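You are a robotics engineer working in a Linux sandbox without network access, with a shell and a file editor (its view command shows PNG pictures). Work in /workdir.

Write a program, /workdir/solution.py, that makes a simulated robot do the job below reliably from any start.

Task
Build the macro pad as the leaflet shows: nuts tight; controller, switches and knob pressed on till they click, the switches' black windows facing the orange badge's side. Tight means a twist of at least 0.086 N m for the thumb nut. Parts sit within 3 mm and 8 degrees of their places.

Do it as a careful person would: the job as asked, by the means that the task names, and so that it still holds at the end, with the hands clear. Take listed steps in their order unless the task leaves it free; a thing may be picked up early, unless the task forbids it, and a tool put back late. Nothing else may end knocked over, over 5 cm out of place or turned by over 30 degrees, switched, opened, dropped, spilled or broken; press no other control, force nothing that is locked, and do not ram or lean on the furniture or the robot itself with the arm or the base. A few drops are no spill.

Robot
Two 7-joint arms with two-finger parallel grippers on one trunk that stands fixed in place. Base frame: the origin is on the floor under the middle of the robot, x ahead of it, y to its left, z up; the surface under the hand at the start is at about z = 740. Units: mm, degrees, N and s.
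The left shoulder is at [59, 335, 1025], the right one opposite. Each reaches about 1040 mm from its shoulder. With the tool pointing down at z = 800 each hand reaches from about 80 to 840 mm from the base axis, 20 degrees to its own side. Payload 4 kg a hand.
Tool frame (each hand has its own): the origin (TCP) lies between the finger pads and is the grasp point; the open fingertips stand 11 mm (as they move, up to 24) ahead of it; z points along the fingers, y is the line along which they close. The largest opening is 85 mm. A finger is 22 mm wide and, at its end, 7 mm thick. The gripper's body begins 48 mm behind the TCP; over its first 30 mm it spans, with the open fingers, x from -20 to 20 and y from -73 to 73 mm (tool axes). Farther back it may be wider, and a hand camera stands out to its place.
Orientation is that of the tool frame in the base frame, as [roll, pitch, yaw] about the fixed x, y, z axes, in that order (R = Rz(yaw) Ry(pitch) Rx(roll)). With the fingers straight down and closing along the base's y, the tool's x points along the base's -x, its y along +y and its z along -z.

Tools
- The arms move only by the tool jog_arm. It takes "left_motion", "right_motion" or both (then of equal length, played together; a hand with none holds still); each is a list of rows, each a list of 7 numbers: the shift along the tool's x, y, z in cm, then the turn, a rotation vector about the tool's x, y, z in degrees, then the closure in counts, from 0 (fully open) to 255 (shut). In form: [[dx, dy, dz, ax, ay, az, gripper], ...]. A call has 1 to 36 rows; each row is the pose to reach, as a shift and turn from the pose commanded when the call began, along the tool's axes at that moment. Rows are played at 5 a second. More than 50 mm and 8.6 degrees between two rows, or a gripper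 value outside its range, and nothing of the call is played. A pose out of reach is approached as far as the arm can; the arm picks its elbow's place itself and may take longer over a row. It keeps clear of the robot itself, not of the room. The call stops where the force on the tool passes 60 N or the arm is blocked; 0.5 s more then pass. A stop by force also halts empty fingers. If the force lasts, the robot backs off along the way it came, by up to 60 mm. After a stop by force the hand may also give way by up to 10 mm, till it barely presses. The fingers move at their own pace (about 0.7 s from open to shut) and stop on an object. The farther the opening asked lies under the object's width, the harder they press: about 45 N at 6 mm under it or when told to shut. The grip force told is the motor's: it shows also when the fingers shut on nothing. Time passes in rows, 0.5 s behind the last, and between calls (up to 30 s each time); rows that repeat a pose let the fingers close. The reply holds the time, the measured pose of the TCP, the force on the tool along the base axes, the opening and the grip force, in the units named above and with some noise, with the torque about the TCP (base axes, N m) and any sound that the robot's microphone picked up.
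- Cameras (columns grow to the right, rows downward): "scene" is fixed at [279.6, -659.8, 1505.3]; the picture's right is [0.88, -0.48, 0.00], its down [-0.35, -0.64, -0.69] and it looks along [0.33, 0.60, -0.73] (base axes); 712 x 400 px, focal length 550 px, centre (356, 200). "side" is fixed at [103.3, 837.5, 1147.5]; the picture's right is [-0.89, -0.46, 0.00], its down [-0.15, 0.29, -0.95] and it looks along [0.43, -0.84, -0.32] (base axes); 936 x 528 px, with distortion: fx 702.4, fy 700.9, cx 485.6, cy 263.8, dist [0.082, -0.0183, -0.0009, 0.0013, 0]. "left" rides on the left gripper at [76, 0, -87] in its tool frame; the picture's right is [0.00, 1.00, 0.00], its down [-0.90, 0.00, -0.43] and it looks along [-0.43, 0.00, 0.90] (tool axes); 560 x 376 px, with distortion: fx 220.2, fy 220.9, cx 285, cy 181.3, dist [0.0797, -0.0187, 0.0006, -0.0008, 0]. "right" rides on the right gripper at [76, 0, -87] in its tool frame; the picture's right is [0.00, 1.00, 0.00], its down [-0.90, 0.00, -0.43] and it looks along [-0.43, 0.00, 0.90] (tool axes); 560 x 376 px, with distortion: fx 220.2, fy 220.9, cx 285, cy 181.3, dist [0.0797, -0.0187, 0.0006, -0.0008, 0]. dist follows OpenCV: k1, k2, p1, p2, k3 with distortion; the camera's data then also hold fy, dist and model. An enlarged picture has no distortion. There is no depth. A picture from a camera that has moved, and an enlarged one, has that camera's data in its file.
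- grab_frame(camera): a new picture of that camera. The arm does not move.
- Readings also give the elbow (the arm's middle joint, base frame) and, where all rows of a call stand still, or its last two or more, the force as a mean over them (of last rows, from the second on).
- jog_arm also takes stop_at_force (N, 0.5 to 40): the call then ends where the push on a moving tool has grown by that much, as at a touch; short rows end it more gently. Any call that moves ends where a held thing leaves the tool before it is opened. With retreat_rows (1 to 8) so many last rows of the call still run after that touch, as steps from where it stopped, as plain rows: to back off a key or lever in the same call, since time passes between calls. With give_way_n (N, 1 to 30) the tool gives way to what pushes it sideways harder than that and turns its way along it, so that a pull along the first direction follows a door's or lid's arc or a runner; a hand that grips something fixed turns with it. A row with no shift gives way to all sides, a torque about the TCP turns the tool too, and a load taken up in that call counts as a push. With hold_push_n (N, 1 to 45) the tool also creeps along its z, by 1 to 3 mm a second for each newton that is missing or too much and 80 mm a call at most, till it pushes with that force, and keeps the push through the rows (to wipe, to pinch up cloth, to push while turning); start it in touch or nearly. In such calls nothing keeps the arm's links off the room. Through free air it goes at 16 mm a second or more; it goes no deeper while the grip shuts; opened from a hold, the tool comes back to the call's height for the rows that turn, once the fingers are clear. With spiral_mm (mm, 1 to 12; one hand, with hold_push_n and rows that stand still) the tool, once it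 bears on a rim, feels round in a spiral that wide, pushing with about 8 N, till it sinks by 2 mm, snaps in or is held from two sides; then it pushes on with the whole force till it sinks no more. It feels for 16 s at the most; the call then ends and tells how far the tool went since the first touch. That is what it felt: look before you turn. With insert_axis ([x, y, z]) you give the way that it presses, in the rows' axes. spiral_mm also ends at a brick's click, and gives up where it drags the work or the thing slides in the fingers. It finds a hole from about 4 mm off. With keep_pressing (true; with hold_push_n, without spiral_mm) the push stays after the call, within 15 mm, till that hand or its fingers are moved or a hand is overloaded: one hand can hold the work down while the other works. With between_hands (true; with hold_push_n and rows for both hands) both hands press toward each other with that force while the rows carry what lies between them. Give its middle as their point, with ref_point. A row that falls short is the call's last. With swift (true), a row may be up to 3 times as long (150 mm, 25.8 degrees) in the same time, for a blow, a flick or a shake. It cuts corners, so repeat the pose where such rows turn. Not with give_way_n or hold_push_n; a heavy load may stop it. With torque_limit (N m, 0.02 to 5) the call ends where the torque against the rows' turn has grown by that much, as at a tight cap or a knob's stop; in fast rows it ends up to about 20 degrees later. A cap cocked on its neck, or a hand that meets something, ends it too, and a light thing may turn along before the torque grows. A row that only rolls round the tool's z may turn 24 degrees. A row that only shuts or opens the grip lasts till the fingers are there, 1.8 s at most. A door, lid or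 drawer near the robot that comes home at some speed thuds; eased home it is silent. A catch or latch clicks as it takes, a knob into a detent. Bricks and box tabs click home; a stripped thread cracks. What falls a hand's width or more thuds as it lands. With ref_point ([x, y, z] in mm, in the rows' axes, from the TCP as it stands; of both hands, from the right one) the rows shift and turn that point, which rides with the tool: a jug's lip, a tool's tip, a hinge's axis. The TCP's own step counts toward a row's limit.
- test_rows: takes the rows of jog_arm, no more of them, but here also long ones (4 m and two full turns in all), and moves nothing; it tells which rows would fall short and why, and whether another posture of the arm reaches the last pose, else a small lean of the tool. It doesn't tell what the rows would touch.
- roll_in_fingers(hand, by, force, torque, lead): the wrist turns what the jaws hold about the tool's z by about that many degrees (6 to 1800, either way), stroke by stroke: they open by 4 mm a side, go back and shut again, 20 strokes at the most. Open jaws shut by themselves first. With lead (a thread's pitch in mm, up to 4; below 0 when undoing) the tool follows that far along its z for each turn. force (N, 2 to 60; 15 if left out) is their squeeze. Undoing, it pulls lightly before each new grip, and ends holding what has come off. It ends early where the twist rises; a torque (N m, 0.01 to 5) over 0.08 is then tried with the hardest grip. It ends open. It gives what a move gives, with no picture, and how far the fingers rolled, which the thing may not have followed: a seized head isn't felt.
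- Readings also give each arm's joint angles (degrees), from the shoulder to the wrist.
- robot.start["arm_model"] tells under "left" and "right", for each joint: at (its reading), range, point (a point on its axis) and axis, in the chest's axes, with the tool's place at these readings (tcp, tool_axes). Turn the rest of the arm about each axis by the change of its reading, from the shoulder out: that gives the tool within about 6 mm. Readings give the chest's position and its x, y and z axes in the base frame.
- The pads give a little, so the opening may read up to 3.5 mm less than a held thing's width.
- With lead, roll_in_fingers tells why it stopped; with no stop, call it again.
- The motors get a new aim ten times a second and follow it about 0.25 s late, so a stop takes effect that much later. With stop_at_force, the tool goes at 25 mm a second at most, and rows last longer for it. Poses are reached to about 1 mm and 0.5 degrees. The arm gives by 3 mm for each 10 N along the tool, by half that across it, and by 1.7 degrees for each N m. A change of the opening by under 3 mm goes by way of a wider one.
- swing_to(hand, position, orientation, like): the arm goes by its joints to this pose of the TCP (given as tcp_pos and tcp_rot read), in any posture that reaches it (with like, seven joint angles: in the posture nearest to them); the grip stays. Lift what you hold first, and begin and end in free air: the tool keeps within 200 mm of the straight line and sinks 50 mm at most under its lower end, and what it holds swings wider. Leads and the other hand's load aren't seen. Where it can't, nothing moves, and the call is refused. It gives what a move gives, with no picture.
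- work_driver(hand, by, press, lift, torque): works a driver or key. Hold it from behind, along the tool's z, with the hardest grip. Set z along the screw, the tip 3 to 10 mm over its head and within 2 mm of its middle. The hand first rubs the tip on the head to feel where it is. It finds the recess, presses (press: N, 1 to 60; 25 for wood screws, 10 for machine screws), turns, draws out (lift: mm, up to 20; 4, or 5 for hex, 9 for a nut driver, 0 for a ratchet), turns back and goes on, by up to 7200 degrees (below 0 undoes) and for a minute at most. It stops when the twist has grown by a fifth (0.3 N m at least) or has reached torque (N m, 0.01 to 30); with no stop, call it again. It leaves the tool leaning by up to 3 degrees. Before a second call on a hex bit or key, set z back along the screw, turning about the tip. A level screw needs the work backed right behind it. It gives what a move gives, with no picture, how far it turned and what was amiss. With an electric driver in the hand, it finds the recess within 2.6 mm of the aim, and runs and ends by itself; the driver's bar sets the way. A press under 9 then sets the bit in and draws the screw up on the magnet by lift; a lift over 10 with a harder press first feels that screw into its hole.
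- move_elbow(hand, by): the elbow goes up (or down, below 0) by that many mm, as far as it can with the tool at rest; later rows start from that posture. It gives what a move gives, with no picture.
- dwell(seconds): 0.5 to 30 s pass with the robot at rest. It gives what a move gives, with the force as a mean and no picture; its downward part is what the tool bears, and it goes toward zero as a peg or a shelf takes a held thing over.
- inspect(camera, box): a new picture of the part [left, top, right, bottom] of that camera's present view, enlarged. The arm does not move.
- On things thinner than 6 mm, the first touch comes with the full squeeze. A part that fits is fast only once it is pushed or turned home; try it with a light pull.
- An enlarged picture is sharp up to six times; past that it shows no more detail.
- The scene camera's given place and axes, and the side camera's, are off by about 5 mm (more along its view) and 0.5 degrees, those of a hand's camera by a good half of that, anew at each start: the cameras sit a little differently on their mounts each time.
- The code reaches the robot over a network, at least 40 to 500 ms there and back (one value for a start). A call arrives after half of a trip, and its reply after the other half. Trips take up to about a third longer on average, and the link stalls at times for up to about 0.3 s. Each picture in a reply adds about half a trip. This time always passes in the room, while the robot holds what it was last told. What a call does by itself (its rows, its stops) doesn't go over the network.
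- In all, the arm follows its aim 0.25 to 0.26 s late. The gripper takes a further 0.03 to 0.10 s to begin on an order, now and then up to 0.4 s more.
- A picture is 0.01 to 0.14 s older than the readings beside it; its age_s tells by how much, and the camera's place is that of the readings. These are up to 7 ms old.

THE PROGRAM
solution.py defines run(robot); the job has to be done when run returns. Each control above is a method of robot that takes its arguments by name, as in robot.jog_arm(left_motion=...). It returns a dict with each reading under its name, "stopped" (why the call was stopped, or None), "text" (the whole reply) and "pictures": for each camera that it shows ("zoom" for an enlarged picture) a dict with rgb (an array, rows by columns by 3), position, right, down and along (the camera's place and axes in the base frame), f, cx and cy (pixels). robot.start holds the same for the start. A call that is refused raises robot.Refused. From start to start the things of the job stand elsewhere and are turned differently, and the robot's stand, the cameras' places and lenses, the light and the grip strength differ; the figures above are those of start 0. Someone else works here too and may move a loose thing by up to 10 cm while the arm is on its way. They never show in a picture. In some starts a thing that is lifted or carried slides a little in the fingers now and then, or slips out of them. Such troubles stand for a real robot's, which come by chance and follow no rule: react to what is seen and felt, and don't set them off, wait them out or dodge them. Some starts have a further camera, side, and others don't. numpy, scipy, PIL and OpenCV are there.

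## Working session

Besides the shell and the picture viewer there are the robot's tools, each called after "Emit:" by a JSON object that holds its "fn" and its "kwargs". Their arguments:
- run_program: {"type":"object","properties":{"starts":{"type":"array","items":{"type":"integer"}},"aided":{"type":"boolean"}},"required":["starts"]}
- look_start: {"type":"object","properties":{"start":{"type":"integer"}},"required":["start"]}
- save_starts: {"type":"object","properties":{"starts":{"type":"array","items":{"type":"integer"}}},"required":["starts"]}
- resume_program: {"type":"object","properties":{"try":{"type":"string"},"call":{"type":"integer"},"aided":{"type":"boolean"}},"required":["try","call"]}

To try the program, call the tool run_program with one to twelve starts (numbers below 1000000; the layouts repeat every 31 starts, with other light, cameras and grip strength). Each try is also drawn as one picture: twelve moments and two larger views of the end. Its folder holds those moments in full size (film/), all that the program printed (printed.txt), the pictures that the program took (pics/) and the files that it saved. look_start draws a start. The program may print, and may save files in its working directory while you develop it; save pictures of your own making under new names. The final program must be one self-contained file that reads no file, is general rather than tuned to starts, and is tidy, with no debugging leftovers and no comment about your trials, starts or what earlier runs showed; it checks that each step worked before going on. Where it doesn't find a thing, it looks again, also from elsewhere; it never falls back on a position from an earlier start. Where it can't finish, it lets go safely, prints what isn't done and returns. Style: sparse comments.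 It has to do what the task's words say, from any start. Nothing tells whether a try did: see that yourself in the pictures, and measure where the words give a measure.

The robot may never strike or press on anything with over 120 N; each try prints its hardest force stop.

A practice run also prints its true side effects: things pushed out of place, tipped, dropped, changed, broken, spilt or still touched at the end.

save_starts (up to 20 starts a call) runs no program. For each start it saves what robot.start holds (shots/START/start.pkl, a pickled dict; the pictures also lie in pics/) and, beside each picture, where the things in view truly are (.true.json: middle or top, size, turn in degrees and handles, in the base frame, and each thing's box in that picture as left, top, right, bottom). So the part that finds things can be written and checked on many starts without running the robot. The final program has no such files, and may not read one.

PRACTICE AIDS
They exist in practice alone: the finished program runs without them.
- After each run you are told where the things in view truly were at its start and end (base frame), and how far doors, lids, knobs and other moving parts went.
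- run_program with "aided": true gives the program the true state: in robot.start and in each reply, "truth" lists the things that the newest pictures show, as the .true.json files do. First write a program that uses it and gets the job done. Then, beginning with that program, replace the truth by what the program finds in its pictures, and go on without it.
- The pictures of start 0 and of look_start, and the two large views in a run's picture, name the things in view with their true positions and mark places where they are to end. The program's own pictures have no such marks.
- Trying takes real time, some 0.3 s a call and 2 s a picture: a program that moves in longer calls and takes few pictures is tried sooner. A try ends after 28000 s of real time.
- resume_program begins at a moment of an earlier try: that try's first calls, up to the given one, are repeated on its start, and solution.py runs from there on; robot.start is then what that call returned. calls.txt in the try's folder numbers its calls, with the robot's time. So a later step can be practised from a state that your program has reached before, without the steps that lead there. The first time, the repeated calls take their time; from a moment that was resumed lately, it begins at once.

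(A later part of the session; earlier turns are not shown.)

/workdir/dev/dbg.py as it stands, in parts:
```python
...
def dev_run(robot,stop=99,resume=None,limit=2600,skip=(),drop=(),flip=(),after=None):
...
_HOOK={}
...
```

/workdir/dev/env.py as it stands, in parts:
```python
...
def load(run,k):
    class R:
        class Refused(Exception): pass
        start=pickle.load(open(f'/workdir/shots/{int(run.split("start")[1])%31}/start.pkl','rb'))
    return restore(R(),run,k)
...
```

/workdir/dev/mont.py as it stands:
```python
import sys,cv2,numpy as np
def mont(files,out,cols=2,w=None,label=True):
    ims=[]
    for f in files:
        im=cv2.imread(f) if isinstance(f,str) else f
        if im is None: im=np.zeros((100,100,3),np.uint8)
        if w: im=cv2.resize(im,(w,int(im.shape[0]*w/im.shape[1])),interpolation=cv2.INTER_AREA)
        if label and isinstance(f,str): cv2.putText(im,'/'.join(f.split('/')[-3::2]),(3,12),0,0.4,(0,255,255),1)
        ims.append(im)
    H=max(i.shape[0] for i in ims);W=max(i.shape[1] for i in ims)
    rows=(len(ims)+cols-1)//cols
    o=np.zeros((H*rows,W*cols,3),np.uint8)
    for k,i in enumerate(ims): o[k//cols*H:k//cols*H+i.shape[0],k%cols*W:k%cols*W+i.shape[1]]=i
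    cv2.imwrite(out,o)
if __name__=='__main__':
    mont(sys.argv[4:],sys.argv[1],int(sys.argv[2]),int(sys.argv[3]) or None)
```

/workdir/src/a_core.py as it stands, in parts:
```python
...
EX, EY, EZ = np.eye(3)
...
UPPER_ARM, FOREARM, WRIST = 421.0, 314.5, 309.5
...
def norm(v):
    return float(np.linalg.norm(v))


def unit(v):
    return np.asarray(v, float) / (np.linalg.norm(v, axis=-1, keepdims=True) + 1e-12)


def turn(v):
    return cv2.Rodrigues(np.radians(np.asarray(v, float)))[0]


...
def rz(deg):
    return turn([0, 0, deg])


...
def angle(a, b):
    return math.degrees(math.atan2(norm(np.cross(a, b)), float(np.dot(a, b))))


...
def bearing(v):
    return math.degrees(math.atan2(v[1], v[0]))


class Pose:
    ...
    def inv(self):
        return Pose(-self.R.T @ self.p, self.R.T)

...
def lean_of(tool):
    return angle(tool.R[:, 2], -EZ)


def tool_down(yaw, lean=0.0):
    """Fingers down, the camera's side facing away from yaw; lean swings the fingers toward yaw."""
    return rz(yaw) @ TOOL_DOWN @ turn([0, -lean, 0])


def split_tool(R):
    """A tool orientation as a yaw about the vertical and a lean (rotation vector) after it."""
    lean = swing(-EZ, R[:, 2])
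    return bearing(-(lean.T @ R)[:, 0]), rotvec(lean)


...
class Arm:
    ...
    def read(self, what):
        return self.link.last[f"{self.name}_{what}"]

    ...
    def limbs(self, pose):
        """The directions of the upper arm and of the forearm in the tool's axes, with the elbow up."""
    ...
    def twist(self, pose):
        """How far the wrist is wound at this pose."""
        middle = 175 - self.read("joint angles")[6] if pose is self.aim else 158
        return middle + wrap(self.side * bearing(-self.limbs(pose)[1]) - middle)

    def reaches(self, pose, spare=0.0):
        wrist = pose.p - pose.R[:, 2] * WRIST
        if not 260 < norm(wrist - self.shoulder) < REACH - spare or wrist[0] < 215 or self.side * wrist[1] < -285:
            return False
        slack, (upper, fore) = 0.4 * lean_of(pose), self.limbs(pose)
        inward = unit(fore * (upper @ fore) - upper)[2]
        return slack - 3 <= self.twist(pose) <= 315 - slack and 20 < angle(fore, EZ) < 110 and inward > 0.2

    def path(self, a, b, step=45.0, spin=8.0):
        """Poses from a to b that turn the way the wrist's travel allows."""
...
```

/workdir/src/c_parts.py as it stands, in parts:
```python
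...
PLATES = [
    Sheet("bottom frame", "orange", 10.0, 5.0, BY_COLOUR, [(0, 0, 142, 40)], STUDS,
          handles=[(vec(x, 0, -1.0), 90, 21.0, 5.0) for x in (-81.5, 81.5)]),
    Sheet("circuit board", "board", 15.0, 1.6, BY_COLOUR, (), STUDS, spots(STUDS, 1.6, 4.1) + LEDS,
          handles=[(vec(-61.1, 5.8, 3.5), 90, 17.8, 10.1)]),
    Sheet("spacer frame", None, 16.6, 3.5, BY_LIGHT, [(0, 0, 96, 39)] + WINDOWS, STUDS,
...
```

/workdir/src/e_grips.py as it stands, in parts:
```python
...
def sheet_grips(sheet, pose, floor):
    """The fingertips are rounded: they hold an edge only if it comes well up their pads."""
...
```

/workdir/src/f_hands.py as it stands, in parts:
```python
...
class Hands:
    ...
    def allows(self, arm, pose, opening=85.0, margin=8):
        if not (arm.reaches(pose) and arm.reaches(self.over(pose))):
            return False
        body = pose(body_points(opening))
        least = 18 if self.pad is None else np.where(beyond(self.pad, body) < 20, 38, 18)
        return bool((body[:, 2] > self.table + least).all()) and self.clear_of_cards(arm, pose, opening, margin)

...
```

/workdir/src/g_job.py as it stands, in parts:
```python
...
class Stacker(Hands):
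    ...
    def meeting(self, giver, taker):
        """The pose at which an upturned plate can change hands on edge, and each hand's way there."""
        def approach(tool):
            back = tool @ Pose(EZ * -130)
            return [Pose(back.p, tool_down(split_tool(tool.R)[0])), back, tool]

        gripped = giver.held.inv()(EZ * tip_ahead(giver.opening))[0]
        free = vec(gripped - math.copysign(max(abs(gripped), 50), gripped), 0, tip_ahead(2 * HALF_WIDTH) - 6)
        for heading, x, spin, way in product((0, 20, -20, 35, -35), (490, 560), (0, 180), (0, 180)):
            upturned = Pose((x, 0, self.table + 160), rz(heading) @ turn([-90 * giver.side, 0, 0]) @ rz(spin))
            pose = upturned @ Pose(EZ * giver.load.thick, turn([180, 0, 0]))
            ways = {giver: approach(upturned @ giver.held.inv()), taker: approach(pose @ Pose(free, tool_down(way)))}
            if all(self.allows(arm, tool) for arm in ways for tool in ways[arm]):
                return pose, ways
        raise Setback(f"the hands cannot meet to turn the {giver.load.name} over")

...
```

```bash
cd /workdir; grep -n "class Sheet" -A75 src/b_fit.py; cat dev/env.py; cat dev/mk.sh; cat dev/final.py
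```

```text
189:class Sheet(Flat):
190-    """A plate. Each handle: where the fingertips go, the way they close, and the width and top of what they meet."""
191-    MIRROR = vec(1, -1, 1, 1, -1, 1, 1)
192-
193-    def __init__(self, name, colour, seat, thick, cue, windows=(), holes=(), prints=(), handles=(), bevel=0.0):
194-        marks = [(*p, thick, *n, cue, thick) for p, n in border(0, 0, HALF_LENGTH - bevel, HALF_WIDTH - bevel, 6 - bevel)]
195-        for x, y, w, h in windows:
196-            marks += [(*p, thick, *-n, cue, thick) for p, n in border(x, y, w / 2, h / 2, 1)]
197-        for x, y in holes:
198-            marks += [(*p, thick, *-n, BY_LIGHT if prints else cue, thick) for p, n in ring(x, y, 2.4)]
199-        super().__init__(marks + list(prints), colour)
200-        self.name, self.seat, self.thick = name, seat, thick
201-        self.hollow = max([(w / 2, h / 2) for x, y, w, h in windows if w > 50], default=(0, 0))
202-        self.corners = box(HALF_LENGTH, HALF_WIDTH, (0, thick))
203-        self.solids = [Solid(self.corners, HIDDEN)]
204-        across = (0, 12, -12, 22, -22) if thick > 8 else (0, 12, -12, 30, -30, 52, -52, 66, -66)
205-        self.handles = [(vec(x, 0, max(0.65 * thick - 4.4, -3.3)), 0, 2 * HALF_WIDTH, thick) for x in across] + list(handles)
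206-        self.underside = copy(self)
207-        self.underside.marks = np.array(marks) * self.MIRROR
208-        self.underside.handles = [(tips * self.MIRROR[:3], *rest) for tips, *rest in self.handles if tips[2] < thick]
209-
210-    def showing(self, pose, views):
211-        """How clearly the pictures show those marks of this side that its mirror image lacks."""
212-        marks = np.c_[self.marks[:, :6], np.zeros(len(self.marks))]
213-        lone = marks[np.linalg.norm(marks[:, None] - marks * self.MIRROR, axis=2).min(1) > 1.9]
214-        clear = [edge for view in views if len(lone) for edge in edge_gaps(Flat(lone, self.colour), pose, view, 0.8)[3]]
215-        note("side", len(clear), float(np.mean(clear or 0)))
216-        return np.mean(clear) if clear else 0.9
217-
218-    def inverted(self, pose, views):
219-        pose, score = refine(self.underside, pose, views, (1.5, 0.8, 0.5))
220-        return score > 0.7 and self.underside.showing(pose, views) > self.showing(pose, views) + 0.3
221-
222-
223-def beyond(pose, points):
224-    """How far points lie outside the outline of a plate at this pose."""
225-    local = np.abs(pose.inv()(points))
226-    return np.maximum(local[..., 0] - HALF_LENGTH, local[..., 1] - HALF_WIDTH)
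227-
228-
229-def finger_solids(opening):
230-    tip, gap = tip_ahead(opening), opening / 2 - 0.8
231-    return [Solid(corners * vec(1, s, 1), HIDDEN) for s in (-1, 1)
232-            for corners in (box(12, (gap, gap + 9), (-22, tip + 1)), box(19, (gap - 3, gap + 32), (-60, tip - 36)))
233-            ] + [Solid(box(21, 60, (-90, -44)), HIDDEN)]
234-
235-
236-def unblocked(view, points, blockers=()):
237-    free = view.margin(view.project(points)) > 4
238-    if view.tool is not None:
239-        if "fingers" not in view.cache:
240-            view.cache["fingers"] = finger_solids(view.opening)
241-        blockers = [*blockers, (view.tool, view.cache["fingers"])]
242-    for pose, solids in blockers:
243-        back = pose.inv()
244-        eye = back(view.pos)
245-        rays = back(points) - eye
246-        for solid in solids:
247-            free &= solid.entry(eye, rays) > 1
248-    return free
249-
250-
251-def edge_gaps(shape, pose, view, reach, blockers=()):
252-    """For each visible edge point: how far off the picture shows the edge, and how clearly."""
253-    at, across, cue = shape.outline(pose.inv()(view.pos))
254-    at, across = pose(at), across @ pose.R.T
255-    keep = unblocked(view, at, blockers)
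256-    at, across, cue = at[keep], across[keep], cue[keep]
257-    if not len(at):
258-        return at, across, np.zeros(0), np.zeros(0)
259-    pixel = norm(pose(shape.middle) - view.pos) / view.f[0]
260-    step = max(0.5 * pixel, reach / 14)
261-    span = max(1, int(round(1.3 * pixel / step)))
262-    n = int(math.ceil(max(reach, 1.5 * pixel) / step)) + span + 1
263-    s = np.arange(-n, n + 1) * step
264-    profile = view.sample(at[:, None] + across[:, None] * s[:, None], layers(view, shape.colour))[0]
import glob,sys
sys.path.insert(0,'/workdir/dev')
from mont import mont
for _f in sorted(glob.glob('/workdir/src/*.py'))+['/workdir/dev/dbg.py']: exec(compile(open(_f).read(),_f,'exec'))
def V(run,tag=None):
    vs=load_views(sorted(glob.glob(f'/workdir/runs/{run}*/views.pkl'),key=len)[0]); return [v for v in vs if tag is None or v.tag in (tag if isinstance(tag,tuple) else (tag,))]
def out(ims,name='m1',cols=3,w=None): mont([np.ascontiguousarray(i[...,::-1]) for i in ims],f'/workdir/dev/{name}.png',cols,w)
def overlay(v,shape,pose,half=None,k=2,reach=.5):
    im=cv2.resize(v.rgb,None,fx=k,fy=k,interpolation=cv2.INTER_CUBIC)
    im=(255*(im/255.)**.7).astype(np.uint8)
    at,ac,gap,cl=edge_gaps(shape,pose,v,reach)
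    for p,c,g in zip((v.project(at)+.5)*k-.5,cl,gap): cv2.circle(im,tuple(np.round(p).astype(int).tolist()),1,(255,0,255) if c>.5 and abs(g)<.25 else (0,255,255),-1)
    if half:
        c=((v.project(pose(shape.middle)))*k).astype(int); h=half*k
        im=cv2.copyMakeBorder(im,h,h,h,h,0); c=np.clip(c,0,np.array(im.shape[1::-1])-2*h); im=im[c[1]:c[1]+2*h,c[0]:c[0]+2*h]
    return im
def fit_dims(make,x0,sets,iters=4,**kw):
    x=dict(x0); keys=list(x)
    for it in range(iters):
        sh=make(**x)
        for s in sets: s[0]=refine(sh,s[0],s[1],reaches=(1,.6,.4),prior=s[2] if len(s)>2 else None)[0]
        def cost(sh):
            c=0;n=0
            for s in sets:
                p=refine(sh,s[0],s[1],reaches=(.5,),prior=s[2] if len(s)>2 else None)[0]
                for v in s[1]:
                    _,_,g,cl=edge_gaps(sh,p,v,.6); c+=(cl*np.exp(-.5*(g/.2)**2)-.5).sum()
            return -c
        for k in keys:
            d=[-.4,-.2,-.1,0,.1,.2,.4]; cs=[cost(make(**{**x,k:x[k]+e})) for e in d]; x[k]=round(x[k]+d[int(np.argmin(cs))],2)
        print(x,min(cs))
    return x
def old_views(s,tag):
    out=[]
    for d in pickle.load(open(f'/workdir/runs/007_start{s}/shots.pkl','rb')):
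        if d['tag']==tag:
            v=View(d); v.tool=Pose(d['tcp'],d['R']); v.opening=d['opening']; v.hand=d['hand']; v.truth=d.get('truth'); out.append(v)
    return out
def mosaic(vs,z=740,step=1.0):
    g=level_grid((620,0),z,step,int(760/step),int(1200/step))
    best=np.full(g.shape[:2],-1e9); im=np.zeros((*g.shape[:2],3),np.uint8)
    for v in vs:
        c,m=v.sample(g)
        d=g-v.pos; sc=-np.linalg.norm(d[...,:2],axis=-1)/np.abs(d[...,2])+np.minimum(m,30)/100
        sc[(m<1)|(d@v.axes[2]<0)]=-1e9
        k=sc>best; im[k]=c[k]; best[k]=sc[k]
    return im[::-1,::-1].copy()
def surveys(keys=None):
    sets={}
    for s in keys or (32,34,38,43,4,5,8,9,13):
        vs=V(f'019_start{s}','survey') if s>31 else old_views(s,'survey')
        for h in ('left','right'):
            g=white_gains([v for v in vs if v.hand==h])
            for v in vs:
                if v.hand==h: v.balance(g)
        sets[s]=vs
    return sets
def draw_chart(ch,poses=()):
    im=mosaic(ch.views,748)
    px=lambda p:(int(600-p[1]),int(380-(p[0]-620)))
    g=level_grid((620,0),0,1,760,1200)[::-1,::-1]
    im[(ch.room[ch.cell(g)]<=0)&(grow(ch.room[ch.cell(g)]>0,1))]=(0,255,255)
    c=ch.card_height(g)>0; im[c]=im[c]*vec(1,.6,.6)
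    for s in ch.sightings:
        sh,o=max(s.odds.items(),key=lambda x:x[1],default=(NUT,0))
        cv2.circle(im,px(s.point),14,(255,0,255),1); cv2.putText(im,f"{sh.name[0].upper()}{o*100:.0f}",np.add(px(s.point),(14,5)).tolist(),0,.55,(255,0,0),2)
    for p in poses:
        if p is None: continue
        cv2.polylines(im,[np.array([px(q) for q in p([(92,28,0),(-92,28,0),(-92,-28,0),(92,-28,0)])])],True,(255,0,255),1); cv2.circle(im,px(p((82,0,0))),5,(255,0,255),-1)
    return im
def pairs(run):
    d=glob.glob(f'/workdir/runs/{run}*')[0]; vs=load_views(d+'/views.pkl'); out=[]
    with open(d+'/pairs.pkl','rb') as f:
        while True:
            try: a,b,p,o=pickle.load(f)
            except EOFError: return out
            out.append((vs[a],vs[b],p,o))
def crop(v,p,half=22,n=110):
    pt=Patch(v,p,None,half,2*half/n); return v.sample(pt.grid)[0][:n,:n].copy()
def crop_fit(v,shape,pose,half=20,n=120):
    p=pose(shape.middle); pt=Patch(v,p,None,half,2*half/n); im=v.sample(pt.grid)[0][:n,:n].copy()
    im=(255*(im/255.)**.7).astype(np.uint8)
    at,ac,gap,cl=edge_gaps(shape,pose,v,.5); d=at-v.pos
    uv=d@pt.axes.T*(norm(p-v.pos)/(d@pt.sight))[:,None]/pt.step+pt.n
    for (x,y),c,g in zip(np.round(uv).astype(int),cl,gap):
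        if 0<=x<n and 0<=y<n: im[y,x]=(255,0,255) if c>.5 and abs(g)<.3 else (0,255,255)
    return im
def load(run,k):
    class R:
        class Refused(Exception): pass
        start=pickle.load(open(f'/workdir/shots/{int(run.split("start")[1])%31}/start.pkl','rb'))
    return restore(R(),run,k)
def pad_in(job,v):
    top=job.pad.raised(20.1)
    p,s=refine(PLATES[-1],top,v if isinstance(v,list) else [v],(3,2,1.2,.7,.5),(top,(3,3,.2,.1,.1,2)),job.blockers(top)); return p.level().at_height(job.table)
#!/bin/bash
cd /workdir; cat src/*.py dev/dbg.py "$@" > solution.py; python3 -m pyflakes solution.py 2>/dev/null | head; python3 -c "import ast;ast.parse(open('/workdir/solution.py').read())"
import glob,ast,re,sys,collections
src=''.join(open(f).read() for f in sorted(glob.glob('/workdir/src/*.py')))
text=''.join(l for l in src.splitlines(True) if not l.lstrip().startswith('note('))
tree=ast.parse(text)
dest=sys.argv[1] if len(sys.argv)>1 else '/workdir/solution.py'
open(dest,'w').write(text)
for f in ast.walk(tree):
    if isinstance(f,ast.FunctionDef):
        st={n.id for n in ast.walk(f) if isinstance(n,ast.Name) and isinstance(n.ctx,ast.Store)}|{a.arg for a in f.args.args}
        ld={n.id for n in ast.walk(f) if isinstance(n,ast.Name) and isinstance(n.ctx,ast.Load)}
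        if st-ld-{'_'}: print('unused local',f.name,st-ld-{'_'})
words=collections.Counter(re.findall(r'\w+',text))
names={n.name for n in ast.walk(tree) if isinstance(n,(ast.FunctionDef,ast.ClassDef))}|{n.id for s in tree.body if isinstance(s,ast.Assign) for t in s.targets for n in ast.walk(t) if isinstance(n,ast.Name)}|{a.name for s in tree.body if isinstance(s,ast.ImportFrom) for a in s.names}
used={n.id for n in ast.walk(tree) if isinstance(n,ast.Name) and isinstance(n.ctx,ast.Load)}|{n.attr for n in ast.walk(tree) if isinstance(n,ast.Attribute) and isinstance(n.ctx,ast.Load)}
print('unused',[n for n in names-used if not n.startswith('__')], 'attrs',{n.attr for n in ast.walk(tree) if isinstance(n,ast.Attribute) and isinstance(n.ctx,ast.Store)}-used)
import builtins
allst={n.id for n in ast.walk(tree) if isinstance(n,ast.Name) and isinstance(n.ctx,ast.Store)}|{n.arg for n in ast.walk(tree) if isinstance(n,ast.arg)}
print('undefined',{n.id for n in ast.walk(tree) if isinstance(n,ast.Name)}-allst-names-set(dir(builtins))-{'math','cv2','np'})
L=[len(l) for l in text.splitlines()]
print(len(L),'lines; over 130:',sum(l>130 for l in L),'over 140:',sum(l>140 for l in L),'max',max(L))
```

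```bash
cd /workdir; python3 - <<'E'
import sys; sys.path.insert(0,'/workdir/dev'); from ed import *
rep('a_core','''        inward = unit(fore * (upper @ fore) - upper)[2]
        return slack - 3 <= self.twist(pose) <= 315 - slack and 20 < angle(fore, EZ) < 110 and inward > 0.2''','''        bent_inward = unit(fore * (upper @ fore) - upper)[2] > (0.2 if lean_of(pose) < 60 else -0.35)
        return slack - 3 <= self.twist(pose) <= 315 - slack and 20 < angle(fore, EZ) < 110 and bent_inward''')
E
cat > /tmp/t3.py <<'E'
exec(open('/workdir/dev/env.py').read())
import collections
job=load('037_start2',6)
for giver,taker in (job.arms,job.arms[::-1]):
  for sh in PLATES[2:3]:
    bad=collections.Counter();n=0;ok=collections.Counter()
    for z in (740,752):
      pose=Pose((500,0,z))
      for g in list(sheet_grips(sh.underside,pose,740))[::3]:
        giver.load=sh; giver.held=g.tool.inv()@pose; n+=1
        job.link.last[giver.name+'_opening']=g.width
        try: p,w=job.meeting(giver,taker); ok[(round(p.p[0]),round(bearing(p.R[:,0])))]+=1
        except Setback: bad[(round(g.width),round(lean_of(g.tool)))]+=1
    print(giver.name,sh.name,n,sum(bad.values()),sorted(bad.items())[:12],ok)
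E
time python3 /tmp/t3.py | cut -c1-700; python3 - <<'E'
import pickle
d=pickle.load(open('/workdir/shots/0/start.pkl','rb'))
print([j['range'] for j in d['arm_model']['left']['joints']] if 'joints' in d['arm_model']['left'] else d['arm_model']['left'].keys())
E
```

```text
left spacer frame 384 49 [((20, 13), 1), ((20, 14), 1), ((20, 18), 2), ((20, 20), 1), ((56, 18), 8), ((56, 25), 14), ((56, 26), 18), ((56, 52), 4)] Counter({(490, 0): 192, (490, 180): 114, (489, -160): 13, (489, 20): 13, (560, 180): 2, (560, 0): 1})
right spacer frame 384 49 [((20, 13), 1), ((20, 14), 1), ((20, 18), 2), ((20, 25), 1), ((56, 18), 8), ((56, 25), 18), ((56, 26), 14), ((56, 52), 4)] Counter({(490, 0): 185, (490, 180): 114, (489, -20): 12, (489, 160): 12, (560, 0): 6, (560, 180): 6})
dict_keys(['at', 'range', 'point', 'axis', 'slides', 'tcp', 'tool_axes'])
real	0m9.306s
user	0m9.109s
sys	0m0.128s
```

```bash
cd /workdir; python3 - <<'E'
import sys; sys.path.insert(0,'/workdir/dev'); from ed import *
rep('g_job','''        for heading, x, spin, way in product((0, 20, -20, 35, -35), (490, 560), (0, 180), (0, 180)):
            upturned = Pose((x, 0, self.table + 160), rz(heading) @ turn([-90 * giver.side, 0, 0]) @ rz(spin))''','''        for slope, heading, x, spin, way in product((0, 35, -35), (0, 20, -20, 35, -35), (490, 560), (0, 180), (0, 180)):
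            upturned = Pose((x, 0, self.table + 180), rz(heading) @ turn([-90 * giver.side, 0, 0]) @ rz(spin + slope))''')
E
time python3 /tmp/t3.py | cut -c1-700
cat > /tmp/main.py <<'E'
def run(robot):
    _HOOK.update({k:invert_test for k in (5,6,7)}); dev_run(robot,stop=8,limit=1500)
E
dev/mk.sh /tmp/main.py
```

```text
left spacer frame 384 14 [((56, 26), 10), ((56, 52), 4)] Counter({(490, 0): 192, (490, 180): 121, (489, -160): 16, (489, 20): 16, (560, -180): 12, (560, 0): 12, (490, -180): 1})
right spacer frame 384 18 [((56, 25), 14), ((56, 52), 4)] Counter({(490, 0): 191, (490, 180): 125, (489, 160): 16, (489, -20): 13, (560, 0): 10, (560, 180): 7, (490, -180): 2, (560, -180): 2})
real	0m12.827s
user	0m12.841s
sys	0m0.097s
```

```bash
cd /workdir; cat > /tmp/t4.py <<'E'
exec(open('/workdir/dev/env.py').read())
job=load('037_start2',6)
giver,taker=job.arms; sh=PLATES[3]; pose=Pose((500,0,740))
g=[g for g in sheet_grips(sh.underside,pose,740) if lean_of(g.tool)>50][0]
giver.load=sh; giver.held=g.tool.inv()@pose
def why(arm,pose):
    wrist=pose.p-pose.R[:,2]*WRIST; up,fore=arm.limbs(pose)
    return f"{'ok' if job.allows(arm,pose) else 'NO'} d{norm(wrist-arm.shoulder):.0f} x{wrist[0]:.0f} tw{arm.twist(pose):.0f} b{angle(fore,EZ):.0f} in{unit(fore*(up@fore)-up)[2]:.2f}"
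for slope,heading,spin in product((0,35),(0,35,-35),(0,180)):
    up=Pose((490,0,920),rz(heading)@turn([-90,0,0])@rz(spin+slope)); t=up@giver.held.inv(); b=t@Pose(EZ*-130)
    print(slope,heading,spin,[why(giver,q) for q in (Pose(b.p,tool_down(split_tool(t.R)[0])),b,t)])
E
python3 /tmp/t4.py
```

```text
0 0 0 ['NO d625 x601 tw331 b72 in0.95', 'NO d794 x845 tw-11 b138 in0.00', 'NO d703 x743 tw324 b126 in0.32']
0 0 180 ['ok d446 x379 tw268 b53 in0.80', 'NO d137 x135 tw333 b171 in0.07', 'NO d241 x237 tw88 b123 in-0.83']
0 35 0 ['ok d541 x523 tw5 b61 in0.88', 'NO d575 x614 tw300 b105 in0.39', 'NO d528 x576 tw295 b96 in0.24']
0 35 180 ['NO d470 x341 tw315 b55 in0.82', 'NO d319 x32 tw102 b90 in0.04', 'NO d340 x162 tw97 b93 in-0.36']
0 -35 0 ['ok d692 x639 tw302 b84 in0.99', 'NO d944 x948 tw-17 b157 in0.00', 'NO d826 x818 tw-17 b154 in0.01']
0 -35 180 ['ok d485 x457 tw222 b56 in0.83', 'ok d342 x366 tw82 b90 in0.04', 'ok d361 x404 tw87 b91 in-0.34']
35 0 0 ['ok d589 x581 tw1 b60 in0.87', 'NO d786 x781 tw18 b137 in0.00', 'NO d696 x697 tw-12 b133 in0.02']
35 0 180 ['ok d492 x399 tw284 b65 in0.91', 'NO d177 x199 tw118 b55 in-0.72', 'NO d259 x283 tw115 b58 in-0.82']
35 35 0 ['ok d510 x507 tw36 b51 in0.77', 'NO d594 x561 tw311 b121 in0.16', 'NO d542 x538 tw307 b118 in0.00']
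35 35 180 ['NO d504 x357 tw330 b66 in0.91', 'NO d282 x85 tw90 b60 in-0.04', 'NO d316 x199 tw100 b56 in-0.39']
35 -35 0 ['NO d656 x623 tw330 b71 in0.95', 'NO d930 x895 tw35 b155 in0.00', 'NO d814 x781 tw35 b151 in0.01']
35 -35 180 ['ok d533 x473 tw240 b68 in0.93', 'ok d380 x419 tw147 b67 in0.23', 'ok d387 x442 tw139 b58 in-0.07']
```

```bash
cd /workdir; sed -i 's/(0, 20, -20, 35, -35), (490, 560), (0, 180), (0, 180))/(0, 20, -20), (490, 560, 420), (0, 180), (0, 180))/' src/g_job.py; python3 /tmp/t3.py | cut -c1-500; sed -i 's/(0, 20, -20), (490, 560, 420)/(0, 15, -15, 30, -30), (490, 560, 420)/' src/g_job.py; python3 /tmp/t3.py | cut -c1-500;
```

```text
left spacer frame 384 8 [((56, 26), 4), ((56, 52), 4)] Counter({(490, 0): 191, (490, 180): 121, (419, 20): 11, (419, -160): 11, (489, -160): 10, (489, 20): 10, (420, 180): 7, (420, 0): 7, (560, -180): 4, (560, 0): 4})
right spacer frame 384 12 [((56, 25), 8), ((56, 52), 4)] Counter({(490, 0): 184, (490, 180): 120, (419, -20): 13, (419, 160): 13, (560, 0): 9, (489, 160): 7, (420, 180): 7, (560, 180): 7, (420, 0): 6, (489, -20): 5, (560, -180): 1})
left spacer frame 384 4 [((56, 52), 4)] Counter({(490, 0): 187, (490, 180): 121, (491, 165): 13, (491, -15): 13, (561, -15): 7, (420, 180): 7, (420, 0): 7, (489, 15): 5, (489, -165): 5, (419, -165): 5, (419, 15): 5, (561, 165): 3, (560, -180): 1, (560, 0): 1})
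right spacer frame 384 4 [((56, 52), 4)] Counter({(490, 0): 181, (490, 180): 117, (491, -165): 20, (491, 15): 20, (560, 0): 8, (420, 180): 7, (560, 180): 7, (561, 15): 6, (420, 0): 6, (561, -165): 4, (419, -15): 1, (421, -165): 1, (419, 165): 1, (421, 15): 1})
```

```bash
cd /workdir; dev/mk.sh /tmp/main.py
```

```text
(no output)
```

Emit:
{"fn": "run_program", "kwargs": {"starts": [2,5,8,11], "aided": true}}

```text
start 2: the program ran to its end; ended at 1121 s after 894 calls; force stops 0; side effects: none; picture: runs/038_start2/film.png
truly, at the start (base frame, mm): steel base middle [469.0, 110.0, 754.0], turned 180.0 degrees; bottom frame middle [680.0, 304.0, 754.0], turned -80.0 degrees; pad circuit board middle [596.0, 290.0, 762.0], turned -80.0 degrees; spacer frame middle [512.0, 276.0, 754.0], turned -80.0 degrees; switch plate middle [764.0, 318.0, 753.0], turned -80.0 degrees; thumb nut middle [701.0, 40.0, 745.0], turned 22.0 degrees; thumb nut middle [642.0, -103.0, 749.0], turned 138.0 degrees; thumb nut middle [468.0, -37.0, 745.0], turned -40.0 degrees; thumb nut middle [381.0, 15.0, 745.0], turned -11.0 degrees; plug-in controller middle [617.0, 46.0, 746.0], turned 72.0 degrees; pad switch middle [646.0, 5.0, 747.0], turned -147.0 degrees; pad switch middle [351.0, -170.0, 747.0], turned -16.0 degrees; pad switch middle [678.0, -118.0, 751.0], turned 35.0 degrees; pad switch middle [396.0, -166.0, 747.0], turned 76.0 degrees; pad switch middle [450.0, -189.0, 747.0], turned -142.0 degrees; pad switch middle [450.0, -86.0, 747.0], turned 100.0 degrees
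truly, at the end (base frame, mm): steel base middle [468.0, 110.0, 754.0], turned 180.0 degrees; bottom frame middle [468.0, 110.0, 752.0], turned 180.0 degrees; pad circuit board middle [597.0, 290.0, 746.0], turned 99.0 degrees; spacer frame middle [512.0, 276.0, 754.0], turned -80.0 degrees; switch plate middle [764.0, 318.0, 753.0], turned -80.0 degrees; thumb nut middle [701.0, 40.0, 745.0], turned 22.0 degrees; thumb nut middle [642.0, -103.0, 749.0], turned 138.0 degrees; thumb nut middle [468.0, -37.0, 745.0], turned -40.0 degrees; thumb nut middle [381.0, 15.0, 745.0], turned -11.0 degrees; plug-in controller middle [617.0, 46.0, 746.0], turned 72.0 degrees; pad switch middle [646.0, 5.0, 747.0], turned -147.0 degrees; pad switch middle [351.0, -170.0, 747.0], turned -16.0 degrees; pad switch middle [678.0, -118.0, 751.0], turned 35.0 degrees; pad switch middle [396.0, -166.0, 747.0], turned 76.0 degrees; pad switch middle [450.0, -189.0, 747.0], turned -142.0 degrees; pad switch middle [400.0, -15.0, 748.0], turned -73.0 degrees
ilt 0.1 yaw -0.0>
circuit board: the circuit board did not go onto the studs
[888 1109s] TROUBLE the circuit board did not go onto the studs
LEFT ['circuit board', 'spacer frame', 'switch plate', 'squaring of the stack', 'survey of the small parts', 'thumb nut 1', 'thumb nut 2', 'thumb nut 3', 'thumb nut 4', 'controller', 'green switch 1', 'green switch 2', 'yellow switch 1', 'yellow switch 2', 'yellow switch 3', 'yellow switch 4', 'yellow switch 5', 'yellow switch 6', 'yellow switch 7', 'yellow switch 8', 'knob', 'final check']
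[890 1115s] set down 9.0 lean 1.81 opening 56.0
[894 1121s] END

start 5: the program ran to its end; ended at 1129 s after 930 calls; force stops 0; side effects: none; picture: runs/038_start5/film.png
truly, at the start (base frame, mm): steel base middle [437.0, 33.0, 754.0], turned 161.0 degrees; bottom frame middle [634.0, 287.0, 754.0], turned -81.0 degrees; pad circuit board middle [550.0, 274.0, 762.0], turned -81.0 degrees; spacer frame middle [466.0, 261.0, 754.0], turned -81.0 degrees; switch plate middle [718.0, 300.0, 753.0], turned -81.0 degrees; thumb nut middle [677.0, 108.0, 745.0], turned -49.0 degrees; thumb nut middle [722.0, 85.0, 745.0], turned -90.0 degrees; thumb nut middle [809.0, -128.0, 745.0], turned -29.0 degrees; thumb nut middle [416.0, -117.0, 745.0], turned -105.0 degrees; plug-in controller middle [572.0, 128.0, 746.0], turned 62.0 degrees; pad switch middle [427.0, -59.0, 747.0], turned -113.0 degrees; pad switch middle [735.0, -13.0, 747.0], turned -129.0 degrees; pad switch middle [756.0, 42.0, 747.0], turned -44.0 degrees; pad switch middle [634.0, -44.0, 747.0], turned -17.0 degrees; pad switch middle [561.0, -329.0, 753.0], turned -61.0 degrees; pad switch middle [694.0, -320.0, 747.0], turned 22.0 degrees
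truly, at the end (base frame, mm): steel base middle [437.0, 33.0, 754.0], turned 161.0 degrees; bottom frame middle [437.0, 33.0, 752.0], turned 161.0 degrees; pad circuit board middle [548.0, 274.0, 746.0], turned 99.0 degrees; spacer frame middle [466.0, 261.0, 754.0], turned -81.0 degrees; switch plate middle [718.0, 300.0, 753.0], turned -81.0 degrees; thumb nut middle [677.0, 108.0, 745.0], turned -49.0 degrees; thumb nut middle [722.0, 85.0, 745.0], turned -90.0 degrees; thumb nut middle [809.0, -128.0, 745.0], turned -29.0 degrees; thumb nut middle [416.0, -117.0, 745.0], turned -105.0 degrees; plug-in controller middle [572.0, 128.0, 746.0], turned 62.0 degrees; pad switch middle [427.0, -59.0, 747.0], turned -113.0 degrees; pad switch middle [735.0, -13.0, 747.0], turned -129.0 degrees; pad switch middle [756.0, 42.0, 747.0], turned -44.0 degrees; pad switch middle [634.0, -44.0, 747.0], turned -17.0 degrees; pad switch middle [561.0, -329.0, 753.0], turned -61.0 degrees; pad switch middle [694.0, -320.0, 747.0], turned 22.0 degrees
lt 0.0 yaw -0.2>
circuit board: the circuit board did not go onto the studs
[924 1117s] TROUBLE the circuit board did not go onto the studs
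LEFT ['circuit board', 'spacer frame', 'switch plate', 'squaring of the stack', 'survey of the small parts', 'thumb nut 1', 'thumb nut 2', 'thumb nut 3', 'thumb nut 4', 'controller', 'green switch 1', 'green switch 2', 'yellow switch 1', 'yellow switch 2', 'yellow switch 3', 'yellow switch 4', 'yellow switch 5', 'yellow switch 6', 'yellow switch 7', 'yellow switch 8', 'knob', 'final check']
[926 1123s] set down 6.43 lean 5.01 opening 56.1
[930 1129s] END

start 8: the program ran to its end; ended at 1096 s after 762 calls; force stops 0; side effects: none; picture: runs/038_start8/film.png
truly, at the start (base frame, mm): steel base middle [467.0, 23.0, 754.0], turned 179.0 degrees; bottom frame middle [650.0, 346.0, 754.0], turned -82.0 degrees; pad circuit board middle [566.0, 334.0, 762.0], turned -82.0 degrees; spacer frame middle [482.0, 323.0, 754.0], turned -82.0 degrees; switch plate middle [734.0, 357.0, 753.0], turned -82.0 degrees; thumb nut middle [690.0, 43.0, 745.0], turned -4.0 degrees; thumb nut middle [409.0, -246.0, 745.0], turned 133.0 degrees; thumb nut middle [786.0, 13.0, 745.0], turned -46.0 degrees; thumb nut middle [613.0, 82.0, 745.0], turned -173.0 degrees; plug-in controller middle [739.0, -42.0, 746.0], turned -154.0 degrees; pad switch middle [492.0, -62.0, 747.0], turned 107.0 degrees; pad switch middle [673.0, -216.0, 752.0], turned 88.0 degrees; pad switch middle [599.0, 118.0, 747.0], turned -35.0 degrees; pad switch middle [679.0, -185.0, 751.0], turned -12.0 degrees; pad switch middle [626.0, -71.0, 755.0], turned -87.0 degrees; pad switch middle [489.0, -291.0, 748.0], turned -36.0 degrees
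truly, at the end (base frame, mm): steel base middle [467.0, 23.0, 754.0], turned 179.0 degrees; bottom frame middle [467.0, 22.0, 752.0], turned 179.0 degrees; pad circuit board middle [467.0, 22.0, 765.0], turned 179.0 degrees; spacer frame middle [467.0, 22.0, 758.0], turned 179.0 degrees; switch plate middle [434.0, -123.0, 741.0], turned 75.0 degrees; thumb nut middle [690.0, 43.0, 745.0], turned -4.0 degrees; thumb nut middle [409.0, -246.0, 745.0], turned 133.0 degrees; thumb nut middle [786.0, 13.0, 745.0], turned -46.0 degrees; thumb nut middle [613.0, 82.0, 745.0], turned -173.0 degrees; plug-in controller middle [739.0, -42.0, 746.0], turned -154.0 degrees; pad switch middle [492.0, -62.0, 747.0], turned 107.0 degrees; pad switch middle [673.0, -216.0, 752.0], turned 88.0 degrees; pad switch middle [599.0, 118.0, 747.0], turned -35.0 degrees; pad switch middle [679.0, -185.0, 751.0], turned -12.0 degrees; pad switch middle [626.0, -71.0, 755.0], turned -87.0 degrees; pad switch middle [489.0, -291.0, 748.0], turned -36.0 degrees
.5 yaw 74.8> scores [0.94, 0.79] from guess [ 0.16  0.11 -0.55]
[760 1091s] side 20 1.0
[760 1091s] side 20 0.0
switch plate: the left hand has no way to take hold
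[760 1091s] TROUBLE the left hand has no way to take hold
LEFT ['switch plate', 'squaring of the stack', 'survey of the small parts', 'thumb nut 1', 'thumb nut 2', 'thumb nut 3', 'thumb nut 4', 'controller', 'green switch 1', 'green switch 2', 'yellow switch 1', 'yellow switch 2', 'yellow switch 3', 'yellow switch 4', 'yellow switch 5', 'yellow switch 6', 'yellow switch 7', 'yellow switch 8', 'knob', 'final check']
[762 1096s] END

start 11: the program ran to its end; ended at 1350 s after 911 calls; force stops 0; side effects: none; picture: runs/038_start11/film.png
truly, at the start (base frame, mm): steel base middle [514.0, -103.0, 754.0], turned 14.0 degrees; bottom frame middle [764.0, 181.0, 754.0], turned -81.0 degrees; pad circuit board middle [680.0, 167.0, 762.0], turned -81.0 degrees; spacer frame middle [596.0, 153.0, 754.0], turned -81.0 degrees; switch plate middle [848.0, 195.0, 753.0], turned -81.0 degrees; thumb nut middle [465.0, -359.0, 745.0], turned -119.0 degrees; thumb nut middle [424.0, -271.0, 745.0], turned 155.0 degrees; thumb nut middle [741.0, -52.0, 745.0], turned -136.0 degrees; thumb nut middle [673.0, -115.0, 745.0], turned 162.0 degrees; plug-in controller middle [377.0, -169.0, 746.0], turned -176.0 degrees; pad switch middle [448.0, -418.0, 748.0], turned 107.0 degrees; pad switch middle [544.0, -376.0, 748.0], turned -157.0 degrees; pad switch middle [720.0, 17.0, 747.0], turned -147.0 degrees; pad switch middle [711.0, -148.0, 747.0], turned -34.0 degrees; pad switch middle [733.0, -269.0, 752.0], turned -164.0 degrees; pad switch middle [541.0, 13.0, 747.0], turned -131.0 degrees
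truly, at the end (base frame, mm): steel base middle [514.0, -103.0, 754.0], turned 14.0 degrees; bottom frame middle [514.0, -103.0, 752.0], turned 14.0 degrees; pad circuit board middle [422.0, 22.0, 745.0], turned -46.0 degrees; spacer frame middle [596.0, 153.0, 754.0], turned -81.0 degrees; switch plate middle [848.0, 195.0, 753.0], turned -81.0 degrees; thumb nut middle [465.0, -359.0, 745.0], turned -119.0 degrees; thumb nut middle [424.0, -271.0, 745.0], turned 155.0 degrees; thumb nut middle [741.0, -52.0, 745.0], turned -136.0 degrees; thumb nut middle [673.0, -115.0, 745.0], turned 162.0 degrees; plug-in controller middle [377.0, -169.0, 746.0], turned -176.0 degrees; pad switch middle [448.0, -418.0, 748.0], turned 107.0 degrees; pad switch middle [544.0, -376.0, 748.0], turned -157.0 degrees; pad switch middle [720.0, 17.0, 747.0], turned -147.0 degrees; pad switch middle [711.0, -148.0, 747.0], turned -34.0 degrees; pad switch middle [733.0, -269.0, 752.0], turned -164.0 degrees; pad switch middle [541.0, 13.0, 747.0], turned -131.0 degrees
ilt 0.2 yaw 0.5>
circuit board: the circuit board did not go onto the studs
[905 1338s] TROUBLE the circuit board did not go onto the studs
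LEFT ['circuit board', 'spacer frame', 'switch plate', 'squaring of the stack', 'survey of the small parts', 'thumb nut 1', 'thumb nut 2', 'thumb nut 3', 'thumb nut 4', 'controller', 'green switch 1', 'green switch 2', 'yellow switch 1', 'yellow switch 2', 'yellow switch 3', 'yellow switch 4', 'yellow switch 5', 'yellow switch 6', 'yellow switch 7', 'yellow switch 8', 'knob', 'final check']
[907 1344s] set down 20.2 lean 5.35 opening 56.2
[911 1350s] END
```

```bash
cd /workdir; for s in 2 5 8 11; do echo == $s; grep -n "TEST\|TROUBLE\| met \|SHORT\|SLIP\|STEP [5-8]" runs/038_start$s/printed.txt | cut -c1-220 | head -24; done; grep -A14 "TEST INVERTED circuit" runs/038_start{2,5,8,11}/printed.txt | cut -c1-200
```

```text
== 2
27:[98 146s] met 56.1 31.0 [-0.17 -0.36  0.02] 55.6 <[-0.31 -0.8   0.8 ] tilt 0.1 yaw 0.1>
29:[110 186s] TEST INVERTED circuit board
31:[137 213s] STEP 5 circuit board call 82
50:[171 256s] TROUBLE the circuit board did not go onto the studs
71:[240 338s] TROUBLE the circuit board did not go onto the studs
92:[300 411s] TROUBLE the circuit board did not go onto the studs
113:[361 484s] TROUBLE the circuit board did not go onto the studs
134:[430 567s] TROUBLE the circuit board did not go onto the studs
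155:[493 642s] TROUBLE the circuit board did not go onto the studs
176:[555 715s] TROUBLE the circuit board did not go onto the studs
197:[623 796s] TROUBLE the circuit board did not go onto the studs
218:[690 875s] TROUBLE the circuit board did not go onto the studs
239:[755 952s] TROUBLE the circuit board did not go onto the studs
260:[819 1028s] TROUBLE the circuit board did not go onto the studs
281:[888 1109s] TROUBLE the circuit board did not go onto the studs
== 5
27:[98 144s] met 56.1 21.0 [ 0.18 -0.27  2.22] 56.1 <[1.09 0.6  0.  ] tilt 0.1 yaw -0.0>
29:[108 176s] TEST INVERTED circuit board
31:[136 207s] STEP 5 circuit board call 83
50:[171 250s] TROUBLE the circuit board did not go onto the studs
71:[239 328s] TROUBLE the circuit board did not go onto the studs
92:[300 398s] TROUBLE the circuit board did not go onto the studs
113:[363 472s] TROUBLE the circuit board did not go onto the studs
134:[431 551s] TROUBLE the circuit board did not go onto the studs
155:[502 632s] TROUBLE the circuit board did not go onto the studs
176:[565 704s] TROUBLE the circuit board did not go onto the studs
211:[663 818s] TROUBLE the circuit board did not go onto the studs
232:[731 896s] TROUBLE the circuit board did not go onto the studs
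253:[798 972s] TROUBLE the circuit board did not go onto the studs
274:[864 1047s] TROUBLE the circuit board did not go onto the studs
295:[924 1117s] TROUBLE the circuit board did not go onto the studs
== 8
27:[95 142s] met 56.1 20.2 [-0.34 -0.32  1.58] 56.0 <[ 1.36 -0.3  -0.3 ] tilt 0.1 yaw 0.0>
29:[106 180s] TEST INVERTED circuit board
31:[133 207s] STEP 5 circuit board call 80
41:[148 239s] met 55.8 20.3 [0.01 0.04 1.12] 56.0 <[ 0.27  0.1  -0.3 ] tilt 0.1 yaw -0.1>
68:[208 362s] TROUBLE the circuit board does not lie flat on the stack
86:[273 458s] met 56.4 20.4 [ 0.1  -0.2   0.27] 56.1 <[ 0.13 -0.8   0.1 ] tilt 0.0 yaw -0.0>
88:[285 500s] TEST INVERTED spacer frame
90:[312 528s] STEP 6 spacer frame call 257
99:[329 566s] met 56.0 20.4 [ 0.75 -0.45 -0.26] 56.0 <[ 1.24  0.3  -1.4 ] tilt 0.2 yaw 0.0>
114:[377 652s] met 56.2 20.5 [-0.06 -0.04  0.13] 56.0 <[-0.22  0.   -0.1 ] tilt 0.0 yaw 0.1>
116:[387 685s] TEST INVERTED switch plate
118:[415 717s] STEP 7 switch plate call 361
124:[419 722s] TROUBLE the left hand has no way to take hold
131:[450 756s] TROUBLE the left hand has no way to take hold
138:[481 789s] TROUBLE the left hand has no way to take hold
145:[512 823s] TROUBLE the left hand has no way to take hold
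152:[543 858s] TROUBLE the left hand has no way to take hold
159:[574 892s] TROUBLE the left hand has no way to take hold
166:[605 926s] TROUBLE the left hand has no way to take hold
173:[636 959s] TROUBLE the left hand has no way to take hold
180:[667 992s] TROUBLE the left hand has no way to take hold
187:[698 1024s] TROUBLE the left hand has no way to take hold
194:[729 1057s] TROUBLE the left hand has no way to take hold
201:[760 1091s] TROUBLE the left hand has no way to take hold
== 11
27:[99 173s] met 55.8 26.3 [ 0.19 -0.15  0.62] 56.2 <[-1.28  0.5  -1.  ] tilt 0.3 yaw 0.0>
29:[107 197s] TEST INVERTED circuit board
31:[134 234s] STEP 5 circuit board call 83
50:[177 296s] TROUBLE the circuit board did not go onto the studs
71:[242 390s] TROUBLE the circuit board did not go onto the studs
92:[304 479s] TROUBLE the circuit board did not go onto the studs
113:[373 578s] TROUBLE the circuit board did not go onto the studs
134:[443 677s] TROUBLE the circuit board did not go onto the studs
155:[507 768s] TROUBLE the circuit board did not go onto the studs
176:[576 865s] TROUBLE the circuit board did not go onto the studs
197:[643 961s] TROUBLE the circuit board did not go onto the studs
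218:[706 1052s] TROUBLE the circuit board did not go onto the studs
239:[773 1149s] TROUBLE the circuit board did not go onto the studs
260:[840 1244s] TROUBLE the circuit board did not go onto the studs
281:[905 1338s] TROUBLE the circuit board did not go onto the studs
runs/038_start2/printed.txt:[110 186s] TEST INVERTED circuit board
runs/038_start2/printed.txt-[137 213s] pad <[-0.03  0.64 -0.06] tilt 0.0 yaw 0.2> 0.94
runs/038_start2/printed.txt-[137 213s] STEP 5 circuit board call 82
runs/038_start2/printed.txt-[137 213s] circuit board chart (0.84, 0.75, <[408.43 -26.11 754.58] tilt 5.9 yaw 27.1>)
runs/038_start2/printed.txt-[141 217s] circuit board <[408.58 -25.81 753.56] tilt 5.0 yaw 27.0> scores [0.83, 0.64] from guess [ 0.15  0.3  -1.03]
runs/038_start2/printed.txt-[141 217s] spacer frame chart (0.75, 0.92, <[512.39 275.59 751.08] tilt 0.6 yaw -80.4>)
runs/038_start2/printed.txt-[141 217s] switch plate chart (0.71, 0.84, <[763.76 317.81 752.05] tilt 1.1 yaw -80.4>)
runs/038_start2/printed.txt-[141 217s] side 0 0.0
runs/038_start2/printed.txt-[141 217s] side 54 0.67
runs/038_start2/printed.txt-[141 217s] grip left final cost 0.95 5.05 lean 4.98 at [12.   0.  -3.3] crowd 0.0
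runs/038_start2/printed.txt-[146 225s] took False 0.73 opening 55.9 force 32.7 off [-0.41 -0.62 -0.71]
runs/038_start2/printed.txt-[149 232s] held <[2.19 0.06 0.8 ] tilt 0.2 yaw -0.2> 0.8 7 view 51
runs/038_start2/printed.txt-[149 232s] pad <[ 0.    0.16 -0.03] tilt 0.0 yaw -0.1> 0.91
runs/038_start2/printed.txt-[153 237s] lowered <[-0.48 -0.38 13.31] tilt 0.2 yaw 0.2>
runs/038_start2/printed.txt-[156 240s] held <[ 0.03 -0.05 -0.01] tilt 0.2 yaw 0.0> 0.78 7 view 52
--
runs/038_start5/printed.txt:[108 176s] TEST INVERTED circuit board
runs/038_start5/printed.txt-[136 207s] pad <[-0.43 -0.42  0.01] tilt 0.0 yaw 0.1> 0.94
runs/038_start5/printed.txt-[136 207s] STEP 5 circuit board call 83
runs/038_start5/printed.txt-[136 207s] circuit board chart (0.91, 0.69, <[ 475.2  -127.94  754.64] tilt 4.4 yaw 75.3>)
runs/038_start5/printed.txt-[140 211s] circuit board <[ 475.46 -127.63  754.45] tilt 4.3 yaw 75.3> scores [0.82, 0.68] from guess [ 0.26  0.3  -0.19]
runs/038_start5/printed.txt-[140 211s] spacer frame chart (0.78, 0.92, <[466.53 260.48 751.16] tilt 0.2 yaw -81.3>)
runs/038_start5/printed.txt-[140 211s] switch plate chart (0.69, 0.89, <[718.24 299.61 752.47] tilt 1.1 yaw -81.3>)
runs/038_start5/printed.txt-[140 211s] side 0 0.0
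runs/038_start5/printed.txt-[140 211s] side 83 0.67
runs/038_start5/printed.txt-[140 211s] grip left final cost 0.0 3.81 lean 4.29 at [ 0.   0.  -3.3] crowd 0.0
runs/038_start5/printed.txt-[143 219s] took False -0.8 opening 56.0 force 21.2 off [ 0.24 -0.22 -0.21]
runs/038_start5/printed.txt-[146 223s] held <[0.14 0.05 1.28] tilt 1.9 yaw -0.2> 0.75 7 view 51
runs/038_start5/printed.txt-[146 223s] pad <[-0.04 -0.11 -0.01] tilt 0.0 yaw 0.2> 0.94
runs/038_start5/printed.txt-[151 229s] lowered <[ 0.2  -0.11 12.76] tilt 0.0 yaw -0.1>
runs/038_start5/printed.txt-[154 232s] held <[0.08 0.12 0.  ] tilt 2.9 yaw 0.2> 0.74 7 view 52
--
runs/038_start8/printed.txt:[106 180s] TEST INVERTED circuit board
runs/038_start8/printed.txt-[133 207s] pad <[-0.1   0.3  -0.05] tilt 0.0 yaw -0.2> 0.93
runs/038_start8/printed.txt-[133 207s] STEP 5 circuit board call 80
runs/038_start8/printed.txt-[133 207s] circuit board chart (0.87, 0.74, <[ 402.05 -114.87  753.93] tilt 4.5 yaw -60.1>)
runs/038_start8/printed.txt-[137 212s] circuit board <[ 402.7  -115.14  753.95] tilt 4.4 yaw -60.2> scores [0.73, 0.65, 0.73, 0.65, 0.49, 0.41, 0.48, 0.38, 0.42, 0.51, 0.42, 0.4, 0.44, 0.43, 0.52, 0.5
runs/038_start8/printed.txt-[137 212s] spacer frame chart (0.74, 0.91, <[481.84 323.   751.58] tilt 0.7 yaw -82.3>)
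runs/038_start8/printed.txt-[137 212s] switch plate chart (0.69, 0.84, <[734.41 356.99 751.69] tilt 1.0 yaw -82.5>)
runs/038_start8/printed.txt-[137 212s] side 0 0.0
runs/038_start8/printed.txt-[137 212s] side 88 0.59
runs/038_start8/printed.txt-[137 212s] grip left moving cost 30.0 33.0 lean 4.44 at [ 0.  -0.  -3.3] crowd 0.0
runs/038_start8/printed.txt-[140 222s] took False -0.68 opening 56.0 force 20.5 off [ 0.59 -0.02  0.54]
runs/038_start8/printed.txt-[143 224s] held <[-0.41  0.46 -0.95] tilt 0.6 yaw 0.0> 0.9 1 view 51
runs/038_start8/printed.txt-[148 239s] met 55.8 20.3 [0.01 0.04 1.12] 56.0 <[ 0.27  0.1  -0.3 ] tilt 0.1 yaw -0.1>
runs/038_start8/printed.txt-[158 277s] set down 5.8 lean 0.1 opening 55.8
runs/038_start8/printed.txt-[164 284s] circuit board <[457.92 124.49 739.73] tilt 0.1 yaw -14.8> scores [0.94, 0.52] from guess [-0.08  0.49 -0.27]
--
runs/038_start11/printed.txt:[107 197s] TEST INVERTED circuit board
runs/038_start11/printed.txt-[134 234s] pad <[ 0.53  0.49 -0.05] tilt 0.0 yaw -0.1> 0.93
runs/038_start11/printed.txt-[134 234s] STEP 5 circuit board call 83
runs/038_start11/printed.txt-[134 234s] circuit board chart (0.85, 0.69, <[431.99  22.28 754.54] tilt 4.9 yaw -150.3>)
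runs/038_start11/printed.txt-[138 239s] circuit board <[432.43  22.16 754.5 ] tilt 4.2 yaw -149.9> scores [0.83, 0.64] from guess [ 0.44 -0.12 -0.04]
runs/038_start11/printed.txt-[138 239s] spacer frame chart (0.78, 0.93, <[596.24 153.16 751.83] tilt 0.6 yaw -80.6>)
runs/038_start11/printed.txt-[138 239s] switch plate chart (0.72, 0.73, <[848.38 194.3  751.56] tilt 0.9 yaw -80.5>)
runs/038_start11/printed.txt-[138 239s] side 0 0.0
runs/038_start11/printed.txt-[138 239s] side 56 0.68
runs/038_start11/printed.txt-[138 239s] grip right final cost 0.0 5.23 lean 4.19 at [ 0.   0.  -3.3] crowd 0.0
runs/038_start11/printed.txt-[142 248s] took False 0.45 opening 56.1 force 27.4 off [-0.48 -1.08 -0.39]
runs/038_start11/printed.txt-[146 257s] held <[ 0.12  0.04 -0.52] tilt 0.3 yaw 0.0> 0.81 7 view 51
runs/038_start11/printed.txt-[146 257s] pad <[ 0.46 -0.02 -0.04] tilt 0.0 yaw 0.0> 0.94
runs/038_start11/printed.txt-[154 267s] lowered <[ 0.83 -0.05 13.79] tilt 0.4 yaw 0.3>
runs/038_start11/printed.txt-[157 270s] held <[ 0.01  0.01 -0.06] tilt 0.2 yaw -0.0> 0.8 7 view 52
```

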